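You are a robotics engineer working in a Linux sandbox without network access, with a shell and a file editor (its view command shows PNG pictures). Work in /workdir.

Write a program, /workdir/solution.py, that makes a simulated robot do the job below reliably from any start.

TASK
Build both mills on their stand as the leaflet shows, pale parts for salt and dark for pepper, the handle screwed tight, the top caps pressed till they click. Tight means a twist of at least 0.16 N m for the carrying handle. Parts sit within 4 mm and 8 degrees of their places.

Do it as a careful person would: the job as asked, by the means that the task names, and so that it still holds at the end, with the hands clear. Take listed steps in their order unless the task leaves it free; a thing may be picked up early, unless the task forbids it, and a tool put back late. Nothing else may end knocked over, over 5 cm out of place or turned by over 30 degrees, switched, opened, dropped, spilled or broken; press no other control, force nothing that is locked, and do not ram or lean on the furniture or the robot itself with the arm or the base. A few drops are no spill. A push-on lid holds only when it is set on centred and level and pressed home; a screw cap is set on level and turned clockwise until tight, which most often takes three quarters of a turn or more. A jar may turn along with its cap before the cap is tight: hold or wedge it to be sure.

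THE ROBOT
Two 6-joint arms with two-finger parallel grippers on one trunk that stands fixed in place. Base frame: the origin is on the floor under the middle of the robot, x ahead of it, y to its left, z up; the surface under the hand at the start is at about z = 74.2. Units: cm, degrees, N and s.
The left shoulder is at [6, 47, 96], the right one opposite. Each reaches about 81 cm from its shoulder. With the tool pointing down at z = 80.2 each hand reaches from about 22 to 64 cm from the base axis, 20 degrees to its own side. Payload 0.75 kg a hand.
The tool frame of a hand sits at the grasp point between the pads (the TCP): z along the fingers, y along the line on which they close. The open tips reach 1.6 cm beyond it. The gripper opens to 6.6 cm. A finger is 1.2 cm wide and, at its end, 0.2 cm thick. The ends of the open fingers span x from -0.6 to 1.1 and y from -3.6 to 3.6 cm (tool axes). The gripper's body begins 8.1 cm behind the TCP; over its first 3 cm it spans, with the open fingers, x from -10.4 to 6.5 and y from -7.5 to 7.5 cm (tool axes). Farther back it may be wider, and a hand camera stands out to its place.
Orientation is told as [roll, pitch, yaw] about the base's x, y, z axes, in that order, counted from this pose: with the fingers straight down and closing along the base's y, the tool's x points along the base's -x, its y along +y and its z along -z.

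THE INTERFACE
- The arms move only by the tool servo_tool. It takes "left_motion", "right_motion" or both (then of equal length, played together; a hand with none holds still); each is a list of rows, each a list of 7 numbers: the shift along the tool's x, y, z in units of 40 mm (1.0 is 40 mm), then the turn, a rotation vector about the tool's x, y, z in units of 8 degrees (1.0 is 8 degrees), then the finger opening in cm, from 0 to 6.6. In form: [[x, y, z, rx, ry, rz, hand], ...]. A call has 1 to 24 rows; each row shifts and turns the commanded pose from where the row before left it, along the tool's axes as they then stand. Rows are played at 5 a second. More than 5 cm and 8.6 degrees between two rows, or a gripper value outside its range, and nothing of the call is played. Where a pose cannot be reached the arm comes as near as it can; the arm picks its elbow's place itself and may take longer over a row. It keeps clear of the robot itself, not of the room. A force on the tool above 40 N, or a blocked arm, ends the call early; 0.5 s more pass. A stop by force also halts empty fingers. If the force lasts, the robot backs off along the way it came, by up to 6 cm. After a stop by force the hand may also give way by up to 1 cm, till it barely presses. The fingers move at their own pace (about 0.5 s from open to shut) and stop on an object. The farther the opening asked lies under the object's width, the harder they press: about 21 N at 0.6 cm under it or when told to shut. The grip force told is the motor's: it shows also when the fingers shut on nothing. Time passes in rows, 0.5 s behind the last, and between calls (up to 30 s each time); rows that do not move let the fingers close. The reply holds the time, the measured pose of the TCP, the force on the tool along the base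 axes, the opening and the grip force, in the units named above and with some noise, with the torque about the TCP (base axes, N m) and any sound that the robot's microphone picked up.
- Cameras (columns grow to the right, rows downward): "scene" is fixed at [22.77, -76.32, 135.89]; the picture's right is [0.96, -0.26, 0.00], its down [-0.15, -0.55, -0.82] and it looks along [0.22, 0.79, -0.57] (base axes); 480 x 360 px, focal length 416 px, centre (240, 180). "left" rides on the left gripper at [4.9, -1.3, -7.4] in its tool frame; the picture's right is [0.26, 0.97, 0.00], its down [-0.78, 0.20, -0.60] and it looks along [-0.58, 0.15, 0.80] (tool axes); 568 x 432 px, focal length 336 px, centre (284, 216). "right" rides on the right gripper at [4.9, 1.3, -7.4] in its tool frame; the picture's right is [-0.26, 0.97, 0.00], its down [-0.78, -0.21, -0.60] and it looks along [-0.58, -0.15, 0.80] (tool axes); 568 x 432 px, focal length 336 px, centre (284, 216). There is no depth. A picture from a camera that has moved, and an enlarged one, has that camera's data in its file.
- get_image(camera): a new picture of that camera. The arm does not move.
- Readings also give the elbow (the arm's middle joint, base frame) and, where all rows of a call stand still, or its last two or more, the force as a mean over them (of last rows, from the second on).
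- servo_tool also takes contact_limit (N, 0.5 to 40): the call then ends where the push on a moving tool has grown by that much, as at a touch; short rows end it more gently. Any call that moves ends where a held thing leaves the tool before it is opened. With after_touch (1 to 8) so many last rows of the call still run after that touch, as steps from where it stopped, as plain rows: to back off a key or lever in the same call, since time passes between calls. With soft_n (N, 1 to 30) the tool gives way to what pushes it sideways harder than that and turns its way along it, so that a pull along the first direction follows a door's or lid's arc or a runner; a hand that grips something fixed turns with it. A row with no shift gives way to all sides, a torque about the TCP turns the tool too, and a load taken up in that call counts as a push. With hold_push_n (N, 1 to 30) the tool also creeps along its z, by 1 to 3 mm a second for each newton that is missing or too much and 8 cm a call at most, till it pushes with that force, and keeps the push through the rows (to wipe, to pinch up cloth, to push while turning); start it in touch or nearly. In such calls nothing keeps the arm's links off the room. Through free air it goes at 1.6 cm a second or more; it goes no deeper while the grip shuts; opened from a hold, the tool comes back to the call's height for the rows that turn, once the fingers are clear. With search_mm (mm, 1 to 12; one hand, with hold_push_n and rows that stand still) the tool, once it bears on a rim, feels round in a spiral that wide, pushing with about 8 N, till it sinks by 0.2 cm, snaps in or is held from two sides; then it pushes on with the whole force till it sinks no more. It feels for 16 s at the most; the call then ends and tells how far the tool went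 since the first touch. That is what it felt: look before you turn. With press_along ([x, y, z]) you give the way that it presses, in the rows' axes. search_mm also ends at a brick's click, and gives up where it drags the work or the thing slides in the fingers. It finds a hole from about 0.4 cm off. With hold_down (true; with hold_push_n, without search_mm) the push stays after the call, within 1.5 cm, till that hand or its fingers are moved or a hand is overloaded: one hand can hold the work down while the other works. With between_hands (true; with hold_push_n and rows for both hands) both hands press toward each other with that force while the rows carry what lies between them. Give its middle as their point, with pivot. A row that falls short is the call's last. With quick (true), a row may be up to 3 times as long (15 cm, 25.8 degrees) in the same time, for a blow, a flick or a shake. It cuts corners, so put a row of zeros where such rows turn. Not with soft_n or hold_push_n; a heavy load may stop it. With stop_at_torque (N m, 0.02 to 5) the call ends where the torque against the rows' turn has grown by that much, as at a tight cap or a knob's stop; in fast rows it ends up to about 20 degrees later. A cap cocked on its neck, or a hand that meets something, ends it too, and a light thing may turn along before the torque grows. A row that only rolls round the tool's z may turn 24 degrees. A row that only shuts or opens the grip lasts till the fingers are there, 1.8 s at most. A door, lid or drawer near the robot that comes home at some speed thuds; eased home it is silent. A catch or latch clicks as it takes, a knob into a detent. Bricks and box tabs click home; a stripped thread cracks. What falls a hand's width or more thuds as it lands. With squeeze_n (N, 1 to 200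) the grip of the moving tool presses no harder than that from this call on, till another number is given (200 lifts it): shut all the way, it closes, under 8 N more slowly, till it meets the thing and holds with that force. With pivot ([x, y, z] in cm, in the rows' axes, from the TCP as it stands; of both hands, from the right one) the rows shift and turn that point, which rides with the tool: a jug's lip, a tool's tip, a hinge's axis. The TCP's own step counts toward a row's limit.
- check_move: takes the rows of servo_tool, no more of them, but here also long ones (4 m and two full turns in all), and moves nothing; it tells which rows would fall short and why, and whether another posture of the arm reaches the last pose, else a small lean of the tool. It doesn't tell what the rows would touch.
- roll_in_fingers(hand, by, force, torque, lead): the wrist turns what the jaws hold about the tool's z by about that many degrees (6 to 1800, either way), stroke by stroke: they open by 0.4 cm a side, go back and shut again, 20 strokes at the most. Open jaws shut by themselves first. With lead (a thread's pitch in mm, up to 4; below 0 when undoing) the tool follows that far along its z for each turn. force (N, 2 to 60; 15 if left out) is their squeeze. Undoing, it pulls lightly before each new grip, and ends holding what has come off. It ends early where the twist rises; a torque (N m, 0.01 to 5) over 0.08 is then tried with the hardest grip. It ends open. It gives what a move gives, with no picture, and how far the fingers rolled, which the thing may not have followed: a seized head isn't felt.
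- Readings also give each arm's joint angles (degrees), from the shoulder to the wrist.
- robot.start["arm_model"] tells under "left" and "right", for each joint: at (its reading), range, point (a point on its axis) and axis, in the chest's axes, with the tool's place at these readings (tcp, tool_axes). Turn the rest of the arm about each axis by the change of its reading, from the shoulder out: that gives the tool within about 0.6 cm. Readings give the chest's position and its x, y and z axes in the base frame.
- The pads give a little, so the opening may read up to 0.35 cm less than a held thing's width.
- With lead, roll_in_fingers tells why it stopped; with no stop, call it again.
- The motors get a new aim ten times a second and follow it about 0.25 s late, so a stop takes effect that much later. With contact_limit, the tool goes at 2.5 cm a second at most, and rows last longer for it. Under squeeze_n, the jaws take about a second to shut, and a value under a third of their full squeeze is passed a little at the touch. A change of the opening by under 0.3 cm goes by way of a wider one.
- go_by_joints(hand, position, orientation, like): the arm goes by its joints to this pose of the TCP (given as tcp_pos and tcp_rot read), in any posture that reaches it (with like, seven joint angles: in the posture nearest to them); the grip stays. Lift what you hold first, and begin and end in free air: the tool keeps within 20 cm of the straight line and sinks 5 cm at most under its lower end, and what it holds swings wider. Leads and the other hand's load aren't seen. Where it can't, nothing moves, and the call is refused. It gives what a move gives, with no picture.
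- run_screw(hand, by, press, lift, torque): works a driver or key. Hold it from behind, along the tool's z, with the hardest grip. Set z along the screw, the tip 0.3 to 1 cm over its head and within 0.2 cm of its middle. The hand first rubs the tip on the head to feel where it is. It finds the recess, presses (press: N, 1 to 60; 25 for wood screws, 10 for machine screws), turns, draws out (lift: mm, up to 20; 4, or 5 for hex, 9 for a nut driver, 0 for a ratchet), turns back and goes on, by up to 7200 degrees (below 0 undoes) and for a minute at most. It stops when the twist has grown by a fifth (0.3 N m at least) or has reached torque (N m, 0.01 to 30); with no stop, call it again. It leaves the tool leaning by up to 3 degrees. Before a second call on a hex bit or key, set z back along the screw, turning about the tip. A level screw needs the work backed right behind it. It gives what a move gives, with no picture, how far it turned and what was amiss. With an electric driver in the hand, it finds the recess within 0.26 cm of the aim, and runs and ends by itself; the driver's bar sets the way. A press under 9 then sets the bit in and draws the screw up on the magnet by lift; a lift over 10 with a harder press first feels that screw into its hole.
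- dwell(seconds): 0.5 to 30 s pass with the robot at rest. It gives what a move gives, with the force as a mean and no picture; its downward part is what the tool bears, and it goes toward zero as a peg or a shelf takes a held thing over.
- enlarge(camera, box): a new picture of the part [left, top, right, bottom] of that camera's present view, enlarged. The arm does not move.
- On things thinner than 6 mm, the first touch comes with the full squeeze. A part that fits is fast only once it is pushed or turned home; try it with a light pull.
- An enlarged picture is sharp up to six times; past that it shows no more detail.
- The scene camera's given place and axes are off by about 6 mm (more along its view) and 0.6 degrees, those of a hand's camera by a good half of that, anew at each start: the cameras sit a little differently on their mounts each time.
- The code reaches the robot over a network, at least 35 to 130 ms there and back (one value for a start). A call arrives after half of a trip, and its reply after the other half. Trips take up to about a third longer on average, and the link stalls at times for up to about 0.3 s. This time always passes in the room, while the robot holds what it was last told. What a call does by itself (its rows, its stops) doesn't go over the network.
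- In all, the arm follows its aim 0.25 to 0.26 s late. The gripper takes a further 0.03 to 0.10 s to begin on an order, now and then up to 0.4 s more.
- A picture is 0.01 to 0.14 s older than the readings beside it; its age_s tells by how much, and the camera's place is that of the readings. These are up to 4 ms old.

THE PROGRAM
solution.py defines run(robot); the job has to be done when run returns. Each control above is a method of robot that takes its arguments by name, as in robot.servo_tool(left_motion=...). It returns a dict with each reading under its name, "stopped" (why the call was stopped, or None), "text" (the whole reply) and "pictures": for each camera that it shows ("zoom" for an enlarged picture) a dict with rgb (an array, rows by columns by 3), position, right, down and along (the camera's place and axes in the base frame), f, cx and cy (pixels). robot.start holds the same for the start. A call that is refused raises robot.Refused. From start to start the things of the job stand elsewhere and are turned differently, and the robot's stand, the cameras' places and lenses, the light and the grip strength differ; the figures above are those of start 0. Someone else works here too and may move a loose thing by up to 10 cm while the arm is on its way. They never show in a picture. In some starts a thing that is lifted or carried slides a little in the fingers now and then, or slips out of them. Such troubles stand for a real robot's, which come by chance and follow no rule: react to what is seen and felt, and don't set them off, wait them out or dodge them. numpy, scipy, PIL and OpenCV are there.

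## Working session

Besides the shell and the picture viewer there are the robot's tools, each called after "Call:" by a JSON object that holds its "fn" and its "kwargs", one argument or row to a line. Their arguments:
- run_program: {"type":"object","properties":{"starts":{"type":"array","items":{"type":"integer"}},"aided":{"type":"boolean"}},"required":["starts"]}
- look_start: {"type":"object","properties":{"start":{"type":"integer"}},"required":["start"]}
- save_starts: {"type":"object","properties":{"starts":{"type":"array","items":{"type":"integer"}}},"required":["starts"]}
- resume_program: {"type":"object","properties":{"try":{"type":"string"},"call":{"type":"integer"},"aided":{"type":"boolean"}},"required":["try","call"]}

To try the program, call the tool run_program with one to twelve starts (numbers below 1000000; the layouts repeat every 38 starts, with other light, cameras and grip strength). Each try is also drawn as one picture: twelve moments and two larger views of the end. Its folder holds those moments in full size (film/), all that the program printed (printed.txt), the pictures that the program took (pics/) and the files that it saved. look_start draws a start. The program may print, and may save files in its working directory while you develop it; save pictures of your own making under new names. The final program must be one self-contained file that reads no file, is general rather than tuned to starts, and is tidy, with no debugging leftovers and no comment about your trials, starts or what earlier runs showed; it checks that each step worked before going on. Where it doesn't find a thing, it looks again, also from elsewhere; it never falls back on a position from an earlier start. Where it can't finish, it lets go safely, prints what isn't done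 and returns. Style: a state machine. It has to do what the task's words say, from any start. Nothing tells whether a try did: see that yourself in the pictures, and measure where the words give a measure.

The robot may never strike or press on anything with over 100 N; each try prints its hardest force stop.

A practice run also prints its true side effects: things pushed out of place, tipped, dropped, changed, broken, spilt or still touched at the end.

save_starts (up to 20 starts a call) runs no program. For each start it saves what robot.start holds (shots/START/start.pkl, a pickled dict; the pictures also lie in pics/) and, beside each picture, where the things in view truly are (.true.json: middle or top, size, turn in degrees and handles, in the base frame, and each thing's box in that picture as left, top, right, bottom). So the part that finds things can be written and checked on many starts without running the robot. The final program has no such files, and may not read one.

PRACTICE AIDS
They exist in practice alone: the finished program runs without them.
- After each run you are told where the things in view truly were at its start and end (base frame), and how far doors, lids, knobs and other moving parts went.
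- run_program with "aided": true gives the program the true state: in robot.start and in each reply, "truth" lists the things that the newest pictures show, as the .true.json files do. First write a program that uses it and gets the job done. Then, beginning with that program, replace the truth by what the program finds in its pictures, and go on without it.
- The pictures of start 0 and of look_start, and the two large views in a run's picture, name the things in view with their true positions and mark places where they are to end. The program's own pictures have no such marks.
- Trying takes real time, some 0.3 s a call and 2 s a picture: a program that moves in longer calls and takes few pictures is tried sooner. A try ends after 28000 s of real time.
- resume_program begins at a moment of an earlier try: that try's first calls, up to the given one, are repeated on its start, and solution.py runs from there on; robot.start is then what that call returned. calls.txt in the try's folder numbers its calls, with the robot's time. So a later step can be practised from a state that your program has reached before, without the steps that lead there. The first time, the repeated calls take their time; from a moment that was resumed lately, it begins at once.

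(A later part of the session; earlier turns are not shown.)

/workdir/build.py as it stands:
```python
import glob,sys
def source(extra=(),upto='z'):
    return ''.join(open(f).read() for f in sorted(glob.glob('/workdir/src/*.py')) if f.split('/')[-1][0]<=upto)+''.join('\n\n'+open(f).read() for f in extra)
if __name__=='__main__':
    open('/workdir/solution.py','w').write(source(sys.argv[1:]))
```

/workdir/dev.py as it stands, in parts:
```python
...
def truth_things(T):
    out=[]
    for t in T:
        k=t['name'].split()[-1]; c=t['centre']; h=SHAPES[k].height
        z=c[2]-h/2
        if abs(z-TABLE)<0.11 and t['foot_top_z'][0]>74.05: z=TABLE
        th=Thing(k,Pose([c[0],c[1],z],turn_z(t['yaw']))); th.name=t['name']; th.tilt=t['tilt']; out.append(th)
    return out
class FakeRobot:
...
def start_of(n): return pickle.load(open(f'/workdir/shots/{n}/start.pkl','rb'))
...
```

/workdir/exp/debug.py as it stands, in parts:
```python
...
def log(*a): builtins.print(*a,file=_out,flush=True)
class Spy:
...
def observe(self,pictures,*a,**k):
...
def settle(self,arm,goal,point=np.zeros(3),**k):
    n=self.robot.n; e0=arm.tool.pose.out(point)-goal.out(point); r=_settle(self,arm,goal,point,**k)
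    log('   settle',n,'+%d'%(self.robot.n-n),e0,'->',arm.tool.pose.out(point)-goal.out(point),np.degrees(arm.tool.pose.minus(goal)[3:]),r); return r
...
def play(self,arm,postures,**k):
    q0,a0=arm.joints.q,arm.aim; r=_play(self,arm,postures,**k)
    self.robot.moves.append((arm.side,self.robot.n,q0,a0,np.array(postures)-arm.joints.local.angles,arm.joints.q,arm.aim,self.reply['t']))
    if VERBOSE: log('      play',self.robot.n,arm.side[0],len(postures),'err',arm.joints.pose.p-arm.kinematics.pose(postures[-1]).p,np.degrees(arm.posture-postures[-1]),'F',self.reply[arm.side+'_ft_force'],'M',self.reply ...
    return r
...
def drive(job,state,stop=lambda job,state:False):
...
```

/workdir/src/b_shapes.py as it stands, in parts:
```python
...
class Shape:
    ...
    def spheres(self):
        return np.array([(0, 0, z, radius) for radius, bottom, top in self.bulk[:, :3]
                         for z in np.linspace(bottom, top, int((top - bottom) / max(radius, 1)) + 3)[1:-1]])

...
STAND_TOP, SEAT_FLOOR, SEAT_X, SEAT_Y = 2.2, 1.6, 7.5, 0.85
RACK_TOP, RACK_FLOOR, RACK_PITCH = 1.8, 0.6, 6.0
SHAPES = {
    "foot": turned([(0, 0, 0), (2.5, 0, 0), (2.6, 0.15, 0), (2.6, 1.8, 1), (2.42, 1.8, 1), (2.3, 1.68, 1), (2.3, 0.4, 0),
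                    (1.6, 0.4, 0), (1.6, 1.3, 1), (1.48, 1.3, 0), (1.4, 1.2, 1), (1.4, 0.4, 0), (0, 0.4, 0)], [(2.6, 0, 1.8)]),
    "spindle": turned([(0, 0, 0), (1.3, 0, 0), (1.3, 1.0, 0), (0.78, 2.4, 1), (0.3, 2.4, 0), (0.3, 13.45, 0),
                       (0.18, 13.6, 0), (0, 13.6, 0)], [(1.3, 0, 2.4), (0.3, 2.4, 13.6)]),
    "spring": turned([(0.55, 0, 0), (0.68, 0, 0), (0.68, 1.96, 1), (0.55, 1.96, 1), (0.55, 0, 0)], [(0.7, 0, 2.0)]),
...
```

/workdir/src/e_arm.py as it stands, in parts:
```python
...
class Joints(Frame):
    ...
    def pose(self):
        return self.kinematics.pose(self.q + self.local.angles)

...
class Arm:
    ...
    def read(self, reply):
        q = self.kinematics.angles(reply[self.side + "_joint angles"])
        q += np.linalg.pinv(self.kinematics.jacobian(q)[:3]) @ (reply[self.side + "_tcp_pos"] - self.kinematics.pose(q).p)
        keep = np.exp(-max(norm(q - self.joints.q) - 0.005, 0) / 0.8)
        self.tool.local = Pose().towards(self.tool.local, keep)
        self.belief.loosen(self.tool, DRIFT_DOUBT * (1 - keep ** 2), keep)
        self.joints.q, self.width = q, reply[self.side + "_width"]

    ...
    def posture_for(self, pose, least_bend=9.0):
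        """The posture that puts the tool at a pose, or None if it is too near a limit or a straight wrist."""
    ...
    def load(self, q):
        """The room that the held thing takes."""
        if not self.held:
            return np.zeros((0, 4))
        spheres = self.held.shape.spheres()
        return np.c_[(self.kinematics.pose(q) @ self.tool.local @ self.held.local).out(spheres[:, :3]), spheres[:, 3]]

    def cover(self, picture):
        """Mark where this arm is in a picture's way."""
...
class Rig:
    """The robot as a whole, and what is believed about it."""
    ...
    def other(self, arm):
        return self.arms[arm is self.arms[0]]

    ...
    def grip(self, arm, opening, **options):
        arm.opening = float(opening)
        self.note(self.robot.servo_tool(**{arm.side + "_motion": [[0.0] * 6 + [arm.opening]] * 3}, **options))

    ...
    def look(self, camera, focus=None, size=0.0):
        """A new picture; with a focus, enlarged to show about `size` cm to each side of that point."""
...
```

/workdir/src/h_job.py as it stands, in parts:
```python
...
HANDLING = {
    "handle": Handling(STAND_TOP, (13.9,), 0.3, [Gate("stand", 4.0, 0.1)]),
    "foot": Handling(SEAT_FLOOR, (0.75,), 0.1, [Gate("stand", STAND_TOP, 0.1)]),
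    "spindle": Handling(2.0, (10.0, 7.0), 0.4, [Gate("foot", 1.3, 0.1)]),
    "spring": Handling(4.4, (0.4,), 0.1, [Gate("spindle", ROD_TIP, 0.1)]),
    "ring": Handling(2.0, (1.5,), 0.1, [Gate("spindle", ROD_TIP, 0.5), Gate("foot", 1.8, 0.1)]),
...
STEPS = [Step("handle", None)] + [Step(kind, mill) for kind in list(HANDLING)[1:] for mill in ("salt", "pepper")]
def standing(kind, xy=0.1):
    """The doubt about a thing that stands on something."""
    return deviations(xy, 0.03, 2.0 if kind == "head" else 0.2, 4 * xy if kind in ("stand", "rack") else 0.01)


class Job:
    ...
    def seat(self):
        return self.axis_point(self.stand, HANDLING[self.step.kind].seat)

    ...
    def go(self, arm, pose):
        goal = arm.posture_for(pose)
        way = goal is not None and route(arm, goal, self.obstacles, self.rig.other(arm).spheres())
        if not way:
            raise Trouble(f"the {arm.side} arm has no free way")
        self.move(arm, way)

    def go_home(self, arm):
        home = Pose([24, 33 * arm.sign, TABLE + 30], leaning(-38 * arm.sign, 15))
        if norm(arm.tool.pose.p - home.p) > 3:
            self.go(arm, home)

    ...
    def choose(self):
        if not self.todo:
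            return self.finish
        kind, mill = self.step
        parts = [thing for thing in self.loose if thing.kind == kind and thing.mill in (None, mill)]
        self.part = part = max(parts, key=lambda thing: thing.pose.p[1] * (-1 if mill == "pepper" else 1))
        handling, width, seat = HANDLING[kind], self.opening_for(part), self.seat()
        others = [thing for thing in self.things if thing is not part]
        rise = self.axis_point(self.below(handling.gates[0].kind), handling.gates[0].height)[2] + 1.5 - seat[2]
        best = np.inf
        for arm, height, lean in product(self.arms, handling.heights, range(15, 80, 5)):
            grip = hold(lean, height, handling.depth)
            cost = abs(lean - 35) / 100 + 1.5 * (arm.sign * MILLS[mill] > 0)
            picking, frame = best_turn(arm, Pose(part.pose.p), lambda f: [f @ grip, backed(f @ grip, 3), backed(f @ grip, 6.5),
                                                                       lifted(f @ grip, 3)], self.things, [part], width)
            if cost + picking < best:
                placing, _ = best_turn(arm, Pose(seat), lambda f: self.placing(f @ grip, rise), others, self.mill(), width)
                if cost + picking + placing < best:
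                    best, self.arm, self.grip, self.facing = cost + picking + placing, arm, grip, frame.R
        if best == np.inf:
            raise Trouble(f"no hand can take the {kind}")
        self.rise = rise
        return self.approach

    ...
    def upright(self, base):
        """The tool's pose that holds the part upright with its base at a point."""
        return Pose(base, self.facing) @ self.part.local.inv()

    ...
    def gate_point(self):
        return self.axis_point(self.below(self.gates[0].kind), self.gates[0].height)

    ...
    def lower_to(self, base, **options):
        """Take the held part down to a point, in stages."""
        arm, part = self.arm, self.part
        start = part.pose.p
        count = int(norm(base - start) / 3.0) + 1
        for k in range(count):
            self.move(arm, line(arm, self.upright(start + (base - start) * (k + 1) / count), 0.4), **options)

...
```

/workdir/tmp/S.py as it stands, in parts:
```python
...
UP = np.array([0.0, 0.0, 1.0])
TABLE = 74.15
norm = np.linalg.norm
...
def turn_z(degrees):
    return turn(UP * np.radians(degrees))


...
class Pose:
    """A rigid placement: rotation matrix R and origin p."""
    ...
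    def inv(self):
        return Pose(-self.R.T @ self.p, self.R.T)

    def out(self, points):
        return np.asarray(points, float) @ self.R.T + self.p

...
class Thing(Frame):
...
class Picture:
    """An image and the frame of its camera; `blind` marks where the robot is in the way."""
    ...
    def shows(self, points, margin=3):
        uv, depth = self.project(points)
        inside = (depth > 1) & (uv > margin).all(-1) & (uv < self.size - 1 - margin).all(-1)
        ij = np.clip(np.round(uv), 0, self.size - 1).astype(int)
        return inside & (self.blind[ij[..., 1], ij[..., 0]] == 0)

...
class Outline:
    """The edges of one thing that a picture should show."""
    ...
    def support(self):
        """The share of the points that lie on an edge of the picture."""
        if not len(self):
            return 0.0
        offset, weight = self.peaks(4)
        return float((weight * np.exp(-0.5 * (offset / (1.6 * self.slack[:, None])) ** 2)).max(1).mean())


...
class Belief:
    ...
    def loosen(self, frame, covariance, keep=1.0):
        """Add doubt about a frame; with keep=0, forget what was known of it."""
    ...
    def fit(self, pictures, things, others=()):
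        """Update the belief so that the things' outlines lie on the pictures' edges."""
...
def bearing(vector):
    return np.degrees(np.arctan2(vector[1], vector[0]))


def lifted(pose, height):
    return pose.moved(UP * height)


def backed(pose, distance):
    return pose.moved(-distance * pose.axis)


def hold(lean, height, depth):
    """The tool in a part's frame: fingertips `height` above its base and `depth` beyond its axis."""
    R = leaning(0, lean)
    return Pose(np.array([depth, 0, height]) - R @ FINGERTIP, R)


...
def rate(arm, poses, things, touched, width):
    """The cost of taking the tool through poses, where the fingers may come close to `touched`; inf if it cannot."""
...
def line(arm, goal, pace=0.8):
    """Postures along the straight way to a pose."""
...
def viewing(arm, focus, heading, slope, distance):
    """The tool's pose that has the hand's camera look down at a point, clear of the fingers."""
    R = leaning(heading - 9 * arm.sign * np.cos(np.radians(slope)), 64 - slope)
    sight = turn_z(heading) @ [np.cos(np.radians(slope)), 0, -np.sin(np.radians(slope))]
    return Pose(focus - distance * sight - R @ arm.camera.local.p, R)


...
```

View /workdir/tmp/m.png

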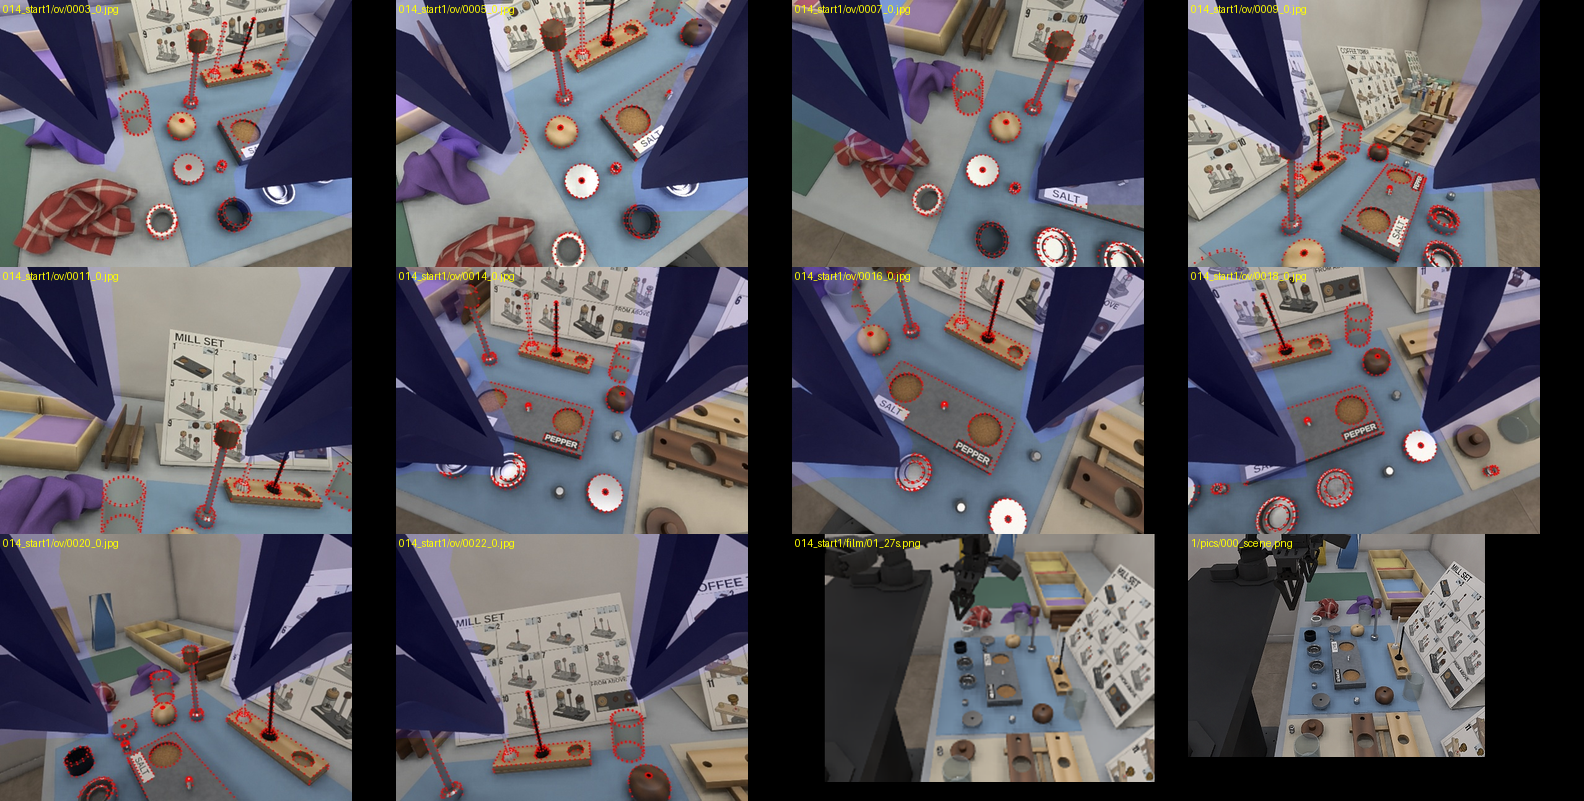

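```bash
cd /workdir && cat > exp/r2.py <<'E'
def tr(job):
    return [(t['name'].split()[-1],t['centre'],t['yaw'],t['tilt'],*[(k,v) for k,v in t.items() if k not in('name','centre','yaw','tilt','size','foot_top_z')]) for t in job.rig.robot.last.get('truth',[]) if t['name'].split()[-1] in('stand','handle')]
def sweep(job,arm,grip,base):
    ahead=bearing(base-arm.kinematics.shoulder); others=[t for t in job.things if t is not job.part]
    ok=[h for h in range(-90,91,5) if rate(arm,[Pose(base,turn_z(ahead+h))@grip],others,[],5.0)<2.5]
    runs=np.split(ok,np.where(np.diff(ok)>5)[0]+1) if ok else [[0]]
    r=max(runs,key=len); return ahead+r[0],ahead+r[-1]
def carry(self):
    arm, part = self.arm, self.part
    self.lo,self.hi=sweep(self,arm,part.local.inv(),self.seat()); log('sweep',self.lo,self.hi)
    self.lo=max(self.lo,self.hi-120)
    self.facing, self.gates, self.misses = turn_z(self.hi), list(HANDLING[part.kind].gates), 0
    self.go(arm, self.upright(self.seat() + UP * (self.rise + 0.5)))
    return self.align
Job.carry=carry
def thread(self):
    part,arm=self.part,self.arm; w=self.rig.other(arm)
    def rep(tag): log(tag,'base',part.pose.p-self.seat(),'F',self.rig.reply[arm.side+'_ft_force'],'M',self.rig.reply[arm.side+'_ft_torque'],tr(self))
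    for k in range(7):
        self.lower_to(part.pose.p-UP*0.5,touching=True); rep('down')
        if self.rig.reply[arm.side+'_ft_force'][2]>8: break
    self.observe([self.rig.look(w.camera,self.gate_point(),5)])
    return self.screw
Job.thread=thread
def screw(self):
    part,arm=self.part,self.arm; w=self.rig.other(arm); base=self.seat()*[1,1,0]+UP*part.pose.p[2]; total=0
    def rep(tag): log(tag,'base',part.pose.p-self.seat(),'F',self.rig.reply[arm.side+'_ft_force'],'M',self.rig.reply[arm.side+'_ft_torque'],'w',arm.width,tr(self))
    def arc(a,b,pace): return [arm.posture_for(Pose(base,turn_z(h))@part.local.inv(),3) for h in np.linspace(a,b,int(abs(a-b)/pace)+2)[1:]]
    for stroke in range(STROKES):
        hs=np.linspace(self.hi,self.lo,5)
        for a,b in zip(hs,hs[1:]):
            ok=self.rig.play(arm,arc(a,b,4),touching=True,stop_at_torque=0.4); total+=a-b; rep('turn %d'%total)
            if not ok: break
        self.rig.look(w.camera,self.gate_point(),9)
        self.rig.grip(arm,5.0); rep('open')
        if not ok: break
        self.rig.play(arm,arc(self.lo,self.hi,7)); self.rig.settle(arm,Pose(base,turn_z(self.hi))@part.local.inv(),across=0.15); rep('back')
        self.rig.grip(arm,0); rep('shut')
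    self.rig.play(arm,line(arm,backed(arm.tool.pose,4))); log(self.rig.reply['text'])
Job.screw=screw
STROKES=8
def run(robot):
    job=Job(Spy(robot)); job.todo=STEPS[:1]
    drive(job,job.survey)
E
python3 - <<'E'
p='/workdir/src/h_job.py'; s=open(p).read()
s=s.replace("""lifted(f @ grip, 3)], self.things, [part], width)""","""lifted(f @ grip, 4)], self.things, [part], width)""")
open(p,'w').write(s)
E
python3 build.py exp/debug.py exp/aided.py exp/r2.py
```

```text
(no output)
```

Call:
{"fn": "run_program", "kwargs": {
  "starts": [0,2],
  "aided": true
}}

```text
start 0: the program ran to its end; ended at 46 s after 30 calls; force stops 0; side effects: ml handle is still touched; picture: runs/015_start0/film.png
truly, at the start (base frame, cm): mill stand middle [49.2, -5.5, 76.1], turned -90.0 degrees; mill foot middle [30.3, 2.5, 75.0], turned -44.0 degrees; salt spindle middle [61.5, 0.5, 81.5], turned -90.0 degrees; mill spring middle [39.4, -7.0, 75.1], turned -65.0 degrees; grinding ring middle [30.5, 16.7, 75.6], turned -164.0 degrees; mill barrel middle [60.9, 12.2, 77.6], turned -173.0 degrees; guide collar middle [39.2, 16.7, 75.0], turned -98.0 degrees; salt head middle [51.9, 17.7, 75.7], turned -77.0 degrees; mill foot middle [32.0, -6.5, 75.0], turned -90.0 degrees; pepper spindle middle [61.5, -5.5, 81.5], turned -90.0 degrees; mill spring middle [32.8, -27.1, 75.1], turned 34.0 degrees; grinding ring middle [37.7, -18.3, 75.6], turned 87.0 degrees; mill barrel middle [59.1, -19.6, 77.6], turned -67.0 degrees; guide collar middle [40.0, 1.4, 75.0], turned -4.0 degrees; pepper head middle [49.9, -22.4, 75.7], turned 89.0 degrees; carrying handle middle [62.5, -26.2, 82.4], turned -108.0 degrees
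truly, at the end (base frame, cm): mill stand middle [49.2, -5.5, 76.1], turned -90.0 degrees; mill foot middle [30.3, 2.5, 75.0], turned -44.0 degrees; salt spindle middle [61.5, 0.5, 81.5], turned -90.0 degrees; mill spring middle [39.4, -7.0, 75.1], turned -65.0 degrees; grinding ring middle [30.5, 16.7, 75.6], turned -164.0 degrees; mill barrel middle [60.9, 12.2, 77.6], turned -173.0 degrees; guide collar middle [39.2, 16.7, 75.0], turned -98.0 degrees; salt head middle [51.9, 17.7, 75.7], turned -77.0 degrees; mill foot middle [32.0, -6.5, 75.0], turned -90.0 degrees; pepper spindle middle [61.5, -5.5, 81.5], turned -90.0 degrees; mill spring middle [32.8, -27.1, 75.1], turned 34.0 degrees; grinding ring middle [37.7, -18.3, 75.6], turned 87.0 degrees; mill barrel middle [59.1, -19.6, 77.6], turned -67.0 degrees; guide collar middle [40.0, 1.4, 75.0], turned -4.0 degrees; pepper head middle [49.9, -22.4, 75.7], turned 89.0 degrees; carrying handle middle [62.5, -26.1, 84.7], turned -108.0 degrees
 1387, in carry
    self.go(arm, self.upright(self.seat() + UP * (self.rise + 0.5)))
    ~~~~~~~^^^^^^^^^^^^^^^^^^^^^^^^^^^^^^^^^^^^^^^^^^^^^^^^^^^^^^^^^
  File "solution.py", line 1080, in go
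    raise Trouble(f"the {arm.side} arm has no free way")
<run_path>.Trouble: the right arm has no free way

start 2: the program ran to its end; ended at 46 s after 30 calls; force stops 0; side effects: ml handle is still touched; picture: runs/015_start2/film.png
truly, at the start (base frame, cm): mill stand middle [44.3, -0.5, 76.1], turned -90.0 degrees; mill foot middle [41.9, 24.7, 74.9], turned -88.0 degrees; salt spindle middle [55.5, 3.4, 81.5], turned -79.0 degrees; mill spring middle [32.3, -12.9, 75.1], turned -124.0 degrees; grinding ring middle [31.2, 22.2, 75.5], turned -80.0 degrees; mill barrel middle [54.5, 14.1, 77.6], turned 104.0 degrees; guide collar middle [44.0, 17.3, 75.0], turned -86.0 degrees; salt head middle [54.0, 22.0, 75.7], turned 86.0 degrees; mill foot middle [31.3, -0.9, 75.0], turned 117.0 degrees; pepper spindle middle [56.7, -2.5, 81.5], turned -79.0 degrees; mill spring middle [26.7, -9.0, 75.1], turned 131.0 degrees; mill barrel middle [56.1, -20.2, 77.6], turned -77.0 degrees; guide collar middle [38.7, -19.6, 75.0], turned -88.0 degrees; pepper head middle [47.6, -18.0, 75.7], turned -100.0 degrees; carrying handle middle [57.8, -8.4, 83.0], turned -79.0 degrees; top cap middle [34.6, 13.9, 75.0], turned -165.0 degrees
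truly, at the end (base frame, cm): mill stand middle [44.3, -0.5, 76.1], turned -90.0 degrees; mill foot middle [41.9, 24.7, 74.9], turned -88.0 degrees; salt spindle middle [55.5, 3.4, 81.5], turned -79.0 degrees; mill spring middle [32.3, -12.9, 75.1], turned -124.0 degrees; grinding ring middle [31.2, 22.2, 75.5], turned -80.0 degrees; mill barrel middle [54.5, 14.1, 77.6], turned 104.0 degrees; guide collar middle [44.0, 17.3, 75.0], turned -86.0 degrees; salt head middle [54.0, 22.0, 75.7], turned 86.0 degrees; mill foot middle [31.3, -0.9, 75.0], turned 117.0 degrees; pepper spindle middle [56.7, -2.5, 81.5], turned -79.0 degrees; mill spring middle [26.7, -9.0, 75.1], turned 131.0 degrees; grinding ring middle [27.5, -19.0, 75.6], turned 139.0 degrees; mill barrel middle [56.1, -20.2, 77.6], turned -77.0 degrees; guide collar middle [38.7, -19.6, 75.0], turned -88.0 degrees; pepper head middle [47.6, -18.0, 75.7], turned -100.0 degrees; carrying handle middle [57.8, -8.3, 84.9], turned -79.0 degrees
 1387, in carry
    self.go(arm, self.upright(self.seat() + UP * (self.rise + 0.5)))
    ~~~~~~~^^^^^^^^^^^^^^^^^^^^^^^^^^^^^^^^^^^^^^^^^^^^^^^^^^^^^^^^^
  File "solution.py", line 1080, in go
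    raise Trouble(f"the {arm.side} arm has no free way")
<run_path>.Trouble: the right arm has no free way
```

```bash
cd /workdir && grep -hE "plan|sweep" runs/015_start*/out.txt; cat > t17.py <<'E'
from dev import *
for n in (0,1,2,3,5,8):
    st=start_of(n); rig=Rig(FakeRobot(st))
    import glob
    T={}
    for f in glob.glob(f'shots/{n}/pics/*.true.json'):
        j=json.load(open(f)); j=j if isinstance(j,list) else j.get('things',j)
        for t in j: T[t['name'],tuple(t['centre'])]=t
    things=truth_things(list(T.values())); stand=[t for t in things if t.kind=='stand'][0]
    base=stand.pose.out([0,SEAT_Y,STAND_TOP]); others=[t for t in things if t.kind!='handle']
    print(n,base,np.degrees(rig.arms[0].kinematics.low),np.degrees(rig.arms[0].kinematics.high)) 
    for arm in rig.arms:
        ahead=bearing(base-arm.kinematics.shoulder); row=[]
        for lean in (0,10,20,30,40,50,60,70):
            g=hold(lean,13.9,0.3)
            ok=[h for h in range(-120,121,5) if np.isfinite(rate(arm,[Pose(base+UP*u,turn_z(ahead+h))@g for u in (0,3.8)],others,[],5.0))]
            runs=np.split(ok,np.where(np.diff(ok)>5)[0]+1) if ok else []
            row.append('%d:%s'%(lean,[(int(r[0]),int(r[-1])) for r in runs]))
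        print('  ',arm.side,'%.1f'%norm((base-arm.kinematics.shoulder)[:2]),*row)
E
python3 t17.py
```

```text
   plan right handle [ 62.6  -26.26  74.17] lean 35 heading 20
sweep -26.741349867076593 118.2586501329234
   plan right handle [57.87 -8.41 74.8 ] lean 35 heading 37
sweep -20.04961902501612 119.95038097498389
0 [50.05 -5.5  76.35] [-175. -104.    2. -175. -105. -175.] [175.  70. 178. 175. 126. 175.]
   left 68.5 0:[] 10:[] 20:[] 30:[] 40:[(-30, 30)] 50:[(-45, 45)] 60:[(-50, -10), (10, 50)] 70:[(-50, -10), (10, 50)]
   right 60.5 0:[] 10:[] 20:[(-50, 50)] 30:[(-65, 65)] 40:[(-70, 70)] 50:[(-75, 75)] 60:[(-75, -10), (10, 75)] 70:[(-75, -10), (10, 75)]
1 [46.65 -7.27 76.35] [-175. -104.    2. -175. -105. -175.] [175.  70. 178. 175. 126. 175.]
   left 67.8 0:[] 10:[] 20:[] 30:[] 40:[(-35, 35)] 50:[(-45, 45)] 60:[(-50, -10), (10, 50)] 70:[(-50, -10), (10, 50)]
   right 56.8 0:[(-120, -95), (95, 120)] 10:[(-85, 85)] 20:[(-85, 85)] 30:[(-85, 85)] 40:[(-85, 85)] 50:[(-85, -10), (10, 85)] 60:[(-85, -10), (10, 85)] 70:[(-85, -15), (15, 85)]
2 [45.15 -0.5  76.35] [-175. -104.    2. -175. -105. -175.] [175.  70. 178. 175. 126. 175.]
   left 61.5 0:[] 10:[] 20:[(-40, 40)] 30:[(-60, 60)] 40:[(-65, 65)] 50:[(-70, 70)] 60:[(-70, -10), (10, 70)] 70:[(-70, -10), (10, 70)]
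   right 60.8 0:[] 10:[] 20:[(-50, 50)] 30:[(-65, 65)] 40:[(-70, 70)] 50:[(-75, 75)] 60:[(-75, -10), (10, 75)] 70:[(-70, -10), (10, 70)]
3 [50.05 -5.5  76.35] [-175. -104.    2. -175. -105. -175.] [175.  70. 178. 175. 126. 175.]
   left 68.5 0:[] 10:[] 20:[] 30:[] 40:[(-30, 30)] 50:[(-45, 45)] 60:[(-50, -10), (10, 50)] 70:[(-50, -10), (10, 50)]
   right 60.5 0:[] 10:[] 20:[(-50, 50)] 30:[(-65, 65)] 40:[(-70, 70)] 50:[(-75, 75)] 60:[(-75, -10), (10, 75)] 70:[(-75, -10), (10, 75)]
5 [49.75 -3.8  76.35] [-175. -104.    2. -175. -105. -175.] [175.  70. 178. 175. 126. 175.]
   left 67.0 0:[] 10:[] 20:[] 30:[(-5, 5)] 40:[(-40, 40)] 50:[(-50, 50)] 60:[(-55, -10), (10, 55)] 70:[(-55, -10), (10, 55)]
   right 61.5 0:[] 10:[] 20:[(-40, 40)] 30:[(-60, 60)] 40:[(-65, 65)] 50:[(-70, 70)] 60:[(-70, -10), (10, 70)] 70:[(-70, -10), (10, 70)]
8 [51.05 -9.57 76.35] [-175. -104.    2. -175. -105. -175.] [175.  70. 178. 175. 126. 175.]
   left 72.3 0:[] 10:[] 20:[] 30:[] 40:[] 50:[(-25, 25)] 60:[(-35, 35)] 70:[(-35, -10), (10, 35)]
   right 58.6 0:[] 10:[(-40, 40)] 20:[(-70, 70)] 30:[(-75, 75)] 40:[(-80, 80)] 50:[(-80, -5), (5, 80)] 60:[(-80, -10), (10, 80)] 70:[(-80, -10), (10, 80)]
```

```bash
cd /workdir && cat > t18.py <<'E'
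from dev import *
st=start_of(0); rig=Rig(FakeRobot(st)); arm=rig.arms[0]; rig.arms[0].joints.q*=1
X,Y=np.meshgrid(np.arange(22,75,2.),np.arange(-52,53,2.),indexing='ij')
W=np.where((X>25)&(X<68)&(abs(Y)<38),1,0.45)
def pic_at(pose):
    q=arm.posture_for(pose,20)
    if q is None or np.degrees(q[2])<35 or abs(np.degrees(q[3]))>100: return None
    s=arm.spheres(q)
    if (s[:,2]-s[:,3]).min()<TABLE+21 or (s[:,0]+s[:,3]).max()>64: return None
    arm.joints.q=q; p=Picture(st['pictures']['left'],arm.camera); arm.cover(p); return p
C=[]
for fx,fy,h,sl,d in product(range(35,61,5),range(0,41,8),range(-90,61,15),(50,60,70,80),(32,38)):
    pose=viewing(arm,np.array([fx,fy,TABLE]),h,sl,d); p=pic_at(pose)
    if p is None: continue
    v=[]
    for z in (1,9):
        P=np.dstack([X,Y,0*X+TABLE+z]); r=norm(P-p.pose.p,axis=2)
        v.append(p.shows(P,12)*np.clip(38/r,0,1)**1.5)
    stand=p.shows(np.array([(x,y,TABLE+2) for x in (42,47,52) for y in range(-16,17,4)])).mean()
    C.append(((fx,fy,h,sl,d),np.array(v),p.pose.p.copy(),stand,arm.joints.q.copy()))
print(len(C))
chosen=[]
def value(S):
    tot=0
    for a in S:
        near=sum(np.exp(-norm(a[2]-b[2])**2/(2*6**2)) for b in S)+sum(np.exp(-norm(a[2]-b[2]*[1,-1,1])**2/(2*6**2)) for b in S)
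        tot=tot+(a[1]+a[1][:,:,::-1])/near**0.6
    return (W*np.array([1,.5])[:,None,None]*(1-np.exp(-tot/2.2))).sum()+25*sum(sorted(a[3] for a in S)[-4:])
for it in range(3):
    for k in range(7):
        rest=[c for i,c in enumerate(chosen) if i!=k]
        b=max(C,key=lambda c:value(rest+[c]))
        if k<len(chosen): chosen[k]=b
        else: chosen.append(b)
for c in chosen: print(c[0],c[2]-[0,0,TABLE],'%.2f'%c[3],np.degrees(c[4]).round())
tot=sum((a[1]>0)*1+(a[1][:,:,::-1]>0) for a in chosen)
print(tot[0][::2,::2][:,13:]); 
E
time python3 t18.py
```

```text
1178
(50, 24, -90, 50, 38) [50.   48.43 29.11] 1.00 [ -0.  19.  82. -14.  81.  98.]
(35, 40, -75, 50, 38) [28.68 63.59 29.11] 1.00 [ 32. -11. 120. -13.  76. 117.]
(50, 40, -90, 50, 38) [50.   64.43 29.11] 1.00 [ 19.  25.  73. -13.  88. 116.]
(35, 24, -75, 50, 38) [28.68 47.59 29.11] 1.00 [ -2. -19. 128. -15.  69.  84.]
(35, 0, -30, 50, 38) [13.85 12.21 29.11] 0.78 [-74.   3. 104.  10.  62. -42.]
(40, 16, -90, 60, 38) [40.   35.   32.91] 1.00 [-25.   6.  95.  -4.  78.  71.]
(35, 24, -15, 60, 38) [16.65 28.92 32.91] 0.33 [-51. -22. 124.   2.  75. -32.]
[[ 2  2  2  2  2  4  4  4  3  4  4  5  5  5]
 [ 6  7  8  7  7  7  8  8  7  6  6  8  7  5]
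 [10 10  7  8  8  9 10  9  9  8  7  8  8  7]
 [12 11 11 11 10 10 10 10  9  8  7  8  8  7]
 [12 12 12 12 12 11 11 11  9  9  7  8  8  8]
 [12 12 12 12 13 13 12 11 10 10  8  7  7  8]
 [12 12 13 12 12 13 13 12 10 10  8  8  7  7]
 [12 12 13 12 12 12 12 12 11 10  7  7  7  7]
 [12 13 13 11 10 11 11 12 11 10  7  6  7  7]
 [14 12 11 10 10 11 11 10 11 10  8  6  7  7]
 [12 12  9 10 10 11 10 10 11 10  8  7  7  7]
 [10 11  9  8  8  9  9 10  9  8  7  8  8  7]
 [10  9  9  7  8  7  6  9  8  8  8  8  7  7]
 [ 8  8  5  6  7  6  7  8  7  7  8  8  7  7]]
real	0m11.172s
user	0m10.474s
sys	0m0.900s
```

```bash
cd /workdir && sed -i 's/or (s\[:,0\]+s\[:,3\]).max()>64: return None/or (s[:,0]+s[:,3]).max()>64 or pose.p[1]>38 or pose.p[0]<27 or pose.p[1]<4: return None/' t18.py && python3 t18.py
```

```text
758
(50, 24, -90, 60, 38) [50.   43.   32.91] 1.00 [-10.  20.  75.  -4.  85.  85.]
(35, 24, -75, 60, 38) [30.08 42.35 32.91] 1.00 [-18. -15. 118.  -4.  75.  63.]
(45, 8, -90, 60, 38) [45.   27.   32.91] 1.00 [-31.  22.  72.  -4.  85.  64.]
(40, 8, -45, 50, 38) [22.73 25.27 29.11] 0.96 [-50. -10. 119.  -0.  57.   1.]
(35, 16, -15, 80, 38) [28.63 17.71 37.42] 0.44 [-45.  15.  78.  -8. 102. -29.]
(50, 24, 60, 60, 38) [40.5   7.55 32.91] 0.22 [ -45.   31.   57.    4.   93. -100.]
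(40, 16, 30, 60, 38) [23.55  6.5  32.91] 0.41 [-61.  14.  83.   4.  83. -87.]
[[ 4  4  1  1  0  1  2  3  3  2  2  2  1  1]
 [ 4  3  2  4  3  3  4  5  7  6  5  4  3  2]
 [ 2  2  4  6  6  7  7  7  7  5  4  4  4  3]
 [ 2  4  6  7  9  8  8  7  6  5  4  4  4  3]
 [10  9 10  8  9  9  8  8  5  5  5  4  4  3]
 [10 10  9 10 11 10  8  8  8  7  5  5  5  5]
 [ 8 10  9 11 11 11 10  9  8  7  6  5  4  4]
 [10  9  9 11 10 10  9  9  9  7  6  6  5  4]
 [10  9  9 11 10  9  9  9  9  8  7  6  5  5]
 [10 10 10  9  8  8  9  9  9  8  7  6  6  5]
 [ 8  8  8  8  8  8  8  9 10  8  6  6  6  5]
 [ 8  7  7  6  7  7  7  7  9  7  7  6  5  5]
 [ 6  6  4  5  6  6  6  7  8  7  7  6  5  4]
 [ 2  3  4  5  6  5  5  6  6  7  6  5  5  4]]
```

```bash
cd /workdir && cat > exp/aided.py <<'E'
VIEWS=((40,8,-45,50),(35,24,-75,60),(50,24,-90,60),(45,8,-90,60),(33,10,-15,80),(40,16,30,60),(50,24,60,60))
def survey(self):
    RAW=[]; TR={}
    def learn():
        for t in self.rig.robot.truth:
            k=t['name'].split()[-1]; TR[t['name'],tuple(t['centre'])]=t
            if k in SHAPES and not any(o.kind==k and norm(o.middle-t['centre'])<1.5 for o in self.things):
                z=t['centre'][2]-SHAPES[k].height/2
                th=Thing(k,Pose([*t['centre'][:2],TABLE if z<TABLE+.3 else TABLE+RACK_FLOOR],turn_z(t['yaw'])))
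                th.mill={'salt':'salt','pepper':'pepper'}.get(t['name'].split()[0]); self.things.append(th); self.belief.loosen(th,standing(k))
                if k=='stand': self.stand=th
                if t['name']=='pepper spindle':
                    th=Thing('rack',Pose([*t['centre'][:2],TABLE],turn_z(t['yaw']))); self.things.append(th); self.belief.loosen(th,standing('rack',.2))
    def snap(camera,*a):
        r=self.rig.reply; p=self.rig.look(camera,*a); learn()
        RAW.append((self.rig.cameras[camera],{k:v for k,v in r.items() if k!='pictures'},dict(rgb=p.rgb,f=p.f,cx=p.centre[0]+.5,cy=p.centre[1]+.5))); return p
    learn()
    for arm in self.arms: self.go_home(arm)
    self.observe([snap(self.rig.scene,np.array([x,y,TABLE+3]),14) for x in (36,58) for y in (-20,18)])
    for arm in self.arms:
        shots=[]; g=arm.sign
        for x,y,h,sl in VIEWS:
            self.go(arm,viewing(arm,np.array([x,y*g,TABLE]),h*g,sl,38)); shots.append(snap(arm.camera)); self.observe(shots[-1:])
        pic=Picture(dict(rgb=np.max([s.rgb for s in shots],0),f=shots[0].f,cx=shots[0].centre[0]+.5,cy=shots[0].centre[1]+.5),arm.camera)
        fingers=Thing('open fingers',Pose(),arm.tool); b=arm.camera.local.p; self.belief.fit([pic],[fingers])
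        log('fingers',Outline(pic,fingers).support(),b,arm.camera.local.p,np.degrees(arm.joints.local.angles))
        self.go_home(arm)
    pickle.dump((self.rig.robot.start,RAW,list(TR.values())),open('raw.pkl','wb'))
    log([(t.kind,t.pose.p) for t in self.things])
    return self.choose
Job.survey=survey
E
python3 - <<'E'
p='/workdir/exp/r2.py'; s=open(p).read()
s=s.replace("range(-90,91,5) if rate(arm,[Pose(base,turn_z(ahead+h))@grip],","range(-55,56,5) if rate(arm,[Pose(base+UP*u,turn_z(ahead+h))@grip for u in (0,4.5)],")
open(p,'w').write(s)
E
python3 build.py exp/debug.py exp/aided.py exp/r2.py
```

```text
(no output)
```

Call:
{"fn": "run_program", "kwargs": {
  "starts": [0,2,7],
  "aided": true
}}

```text
start 0: the program ran to its end; ended at 93 s after 65 calls; force stops 0; side effects: none; picture: runs/016_start0/film.png
truly, at the start (base frame, cm): mill stand middle [49.2, -5.5, 76.1], turned -90.0 degrees; mill foot middle [30.3, 2.5, 75.0], turned -44.0 degrees; salt spindle middle [61.5, 0.5, 81.5], turned -90.0 degrees; mill spring middle [39.4, -7.0, 75.1], turned -65.0 degrees; grinding ring middle [30.5, 16.7, 75.6], turned -164.0 degrees; mill barrel middle [60.9, 12.2, 77.6], turned -173.0 degrees; guide collar middle [39.2, 16.7, 75.0], turned -98.0 degrees; salt head middle [51.9, 17.7, 75.7], turned -77.0 degrees; mill foot middle [32.0, -6.5, 75.0], turned -90.0 degrees; pepper spindle middle [61.5, -5.5, 81.5], turned -90.0 degrees; mill spring middle [32.8, -27.1, 75.1], turned 34.0 degrees; grinding ring middle [37.7, -18.3, 75.6], turned 87.0 degrees; mill barrel middle [59.1, -19.6, 77.6], turned -67.0 degrees; guide collar middle [40.0, 1.4, 75.0], turned -4.0 degrees; pepper head middle [49.9, -22.4, 75.7], turned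 89.0 degrees; carrying handle middle [62.5, -26.2, 82.4], turned -108.0 degrees
truly, at the end (base frame, cm): mill stand middle [49.3, -5.5, 76.1], turned -90.0 degrees; mill foot middle [30.3, 2.5, 75.0], turned -44.0 degrees; salt spindle middle [61.5, 0.5, 81.5], turned -90.0 degrees; mill spring middle [39.4, -7.0, 75.1], turned -65.0 degrees; grinding ring middle [30.5, 16.7, 75.6], turned -164.0 degrees; mill barrel middle [60.9, 12.2, 77.6], turned -173.0 degrees; guide collar middle [39.2, 16.7, 75.0], turned -98.0 degrees; salt head middle [51.9, 17.7, 75.7], turned -77.0 degrees; mill foot middle [32.0, -6.5, 75.0], turned -90.0 degrees; pepper spindle middle [61.5, -5.5, 81.5], turned -90.0 degrees; mill spring middle [32.8, -27.1, 75.1], turned 34.0 degrees; grinding ring middle [37.7, -18.3, 75.6], turned 87.0 degrees; mill barrel middle [59.1, -19.6, 77.6], turned -67.0 degrees; guide collar middle [40.0, 1.4, 75.0], turned -4.0 degrees; pepper head middle [50.8, -22.7, 75.7], turned 84.0 degrees; carrying handle middle [49.1, -16.9, 77.0], turned 120.0 degrees

start 2: the program ran to its end; ended at 96 s after 69 calls; force stops 0; side effects: none; picture: runs/016_start2/film.png
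truly, at the start (base frame, cm): mill stand middle [44.3, -0.5, 76.1], turned -90.0 degrees; mill foot middle [41.9, 24.7, 74.9], turned -88.0 degrees; salt spindle middle [55.5, 3.4, 81.5], turned -79.0 degrees; mill spring middle [32.3, -12.9, 75.1], turned -124.0 degrees; grinding ring middle [31.2, 22.2, 75.5], turned -80.0 degrees; mill barrel middle [54.5, 14.1, 77.6], turned 104.0 degrees; guide collar middle [44.0, 17.3, 75.0], turned -86.0 degrees; salt head middle [54.0, 22.0, 75.7], turned 86.0 degrees; mill foot middle [31.3, -0.9, 75.0], turned 117.0 degrees; pepper spindle middle [56.7, -2.5, 81.5], turned -79.0 degrees; mill spring middle [26.7, -9.0, 75.1], turned 131.0 degrees; mill barrel middle [56.1, -20.2, 77.6], turned -77.0 degrees; guide collar middle [38.7, -19.6, 75.0], turned -88.0 degrees; pepper head middle [47.6, -18.0, 75.7], turned -100.0 degrees; carrying handle middle [57.8, -8.4, 83.0], turned -79.0 degrees; top cap middle [34.6, 13.9, 75.0], turned -165.0 degrees
truly, at the end (base frame, cm): mill stand middle [44.3, -0.5, 76.1], turned -90.0 degrees; mill foot middle [41.9, 24.7, 74.9], turned -88.0 degrees; salt spindle middle [55.5, 3.3, 81.5], turned -78.0 degrees; grinding ring middle [31.2, 22.2, 75.5], turned -80.0 degrees; mill barrel middle [54.5, 14.1, 77.6], turned 104.0 degrees; guide collar middle [44.0, 17.3, 75.0], turned -86.0 degrees; salt head middle [54.0, 22.0, 75.7], turned 86.0 degrees; mill foot middle [31.3, -0.9, 75.0], turned 117.0 degrees; pepper spindle middle [61.8, 0.0, 76.2], turned -65.0 degrees; mill barrel middle [56.1, -20.2, 77.6], turned -77.0 degrees; guide collar middle [38.7, -19.6, 75.0], turned -88.0 degrees; pepper head middle [47.6, -18.0, 75.7], turned -100.0 degrees; carrying handle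 middle [56.3, -4.4, 76.9], turned -118.0 degrees; top cap middle [34.6, 13.9, 75.0], turned -165.0 degrees; spindle holder middle [56.7, -2.5, 75.0], turned -79.0 degrees; red napkin middle [34.2, 34.7, 75.6], its own corners [[27.9, 32.3, 74.1], [30.7, 28.0, 76.6], [39.4, 31.6, 74.1], [33.1, 45.3, 74.4]], 25% lying open

start 7: the program ran to its end; ended at 177 s after 137 calls; force stops 0; side effects: ml handle is still touched; ml handle does not stay where it was left; picture: runs/016_start7/film.png
truly, at the start (base frame, cm): mill stand middle [49.5, -6.6, 76.1], turned -86.0 degrees; mill foot middle [33.6, 0.1, 75.0], turned -136.0 degrees; salt spindle middle [60.5, -0.3, 81.5], turned -73.0 degrees; mill spring middle [38.4, -7.1, 75.1], turned 23.0 degrees; grinding ring middle [63.6, 16.1, 75.5], turned -13.0 degrees; mill barrel middle [59.8, 8.9, 77.6], turned -89.0 degrees; guide collar middle [40.6, 16.2, 75.0], turned -22.0 degrees; salt head middle [52.4, 19.7, 75.6], turned -49.0 degrees; mill foot middle [32.0, -15.5, 75.0], turned -97.0 degrees; pepper spindle middle [62.3, -6.0, 81.5], turned -73.0 degrees; mill spring middle [38.3, -14.2, 75.1], turned 49.0 degrees; grinding ring middle [33.7, -22.4, 75.6], turned -2.0 degrees; mill barrel middle [64.6, -20.1, 77.6], turned -85.0 degrees; guide collar middle [40.9, -25.1, 75.0], turned -94.0 degrees; pepper head middle [53.4, -24.5, 75.7], turned -125.0 degrees; carrying handle middle [48.6, 11.0, 82.4], turned -115.0 degrees
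truly, at the end (base frame, cm): mill stand middle [48.4, -6.4, 77.2], turned -90.0 degrees; mill foot middle [33.6, 0.1, 75.0], turned -136.0 degrees; salt spindle middle [60.5, -0.3, 81.5], turned -73.0 degrees; mill spring middle [38.4, -7.1, 75.1], turned 23.0 degrees; grinding ring middle [63.6, 16.1, 75.5], turned -13.0 degrees; mill barrel middle [59.8, 8.9, 77.6], turned -89.0 degrees; guide collar middle [40.6, 16.2, 75.0], turned -22.0 degrees; salt head middle [52.4, 19.7, 75.6], turned -49.0 degrees; mill foot middle [32.0, -15.5, 75.0], turned -97.0 degrees; pepper spindle middle [62.3, -6.0, 81.5], turned -73.0 degrees; mill spring middle [38.3, -14.2, 75.1], turned 49.0 degrees; mill barrel middle [64.6, -20.1, 77.6], turned -85.0 degrees; guide collar middle [40.9, -25.1, 75.0], turned -94.0 degrees; pepper head middle [53.4, -24.5, 75.7], turned -125.0 degrees; carrying handle middle [48.2, -5.8, 86.3], turned -78.0 degrees; top cap middle [58.1, -18.1, 75.0], turned 7.0 degrees
```

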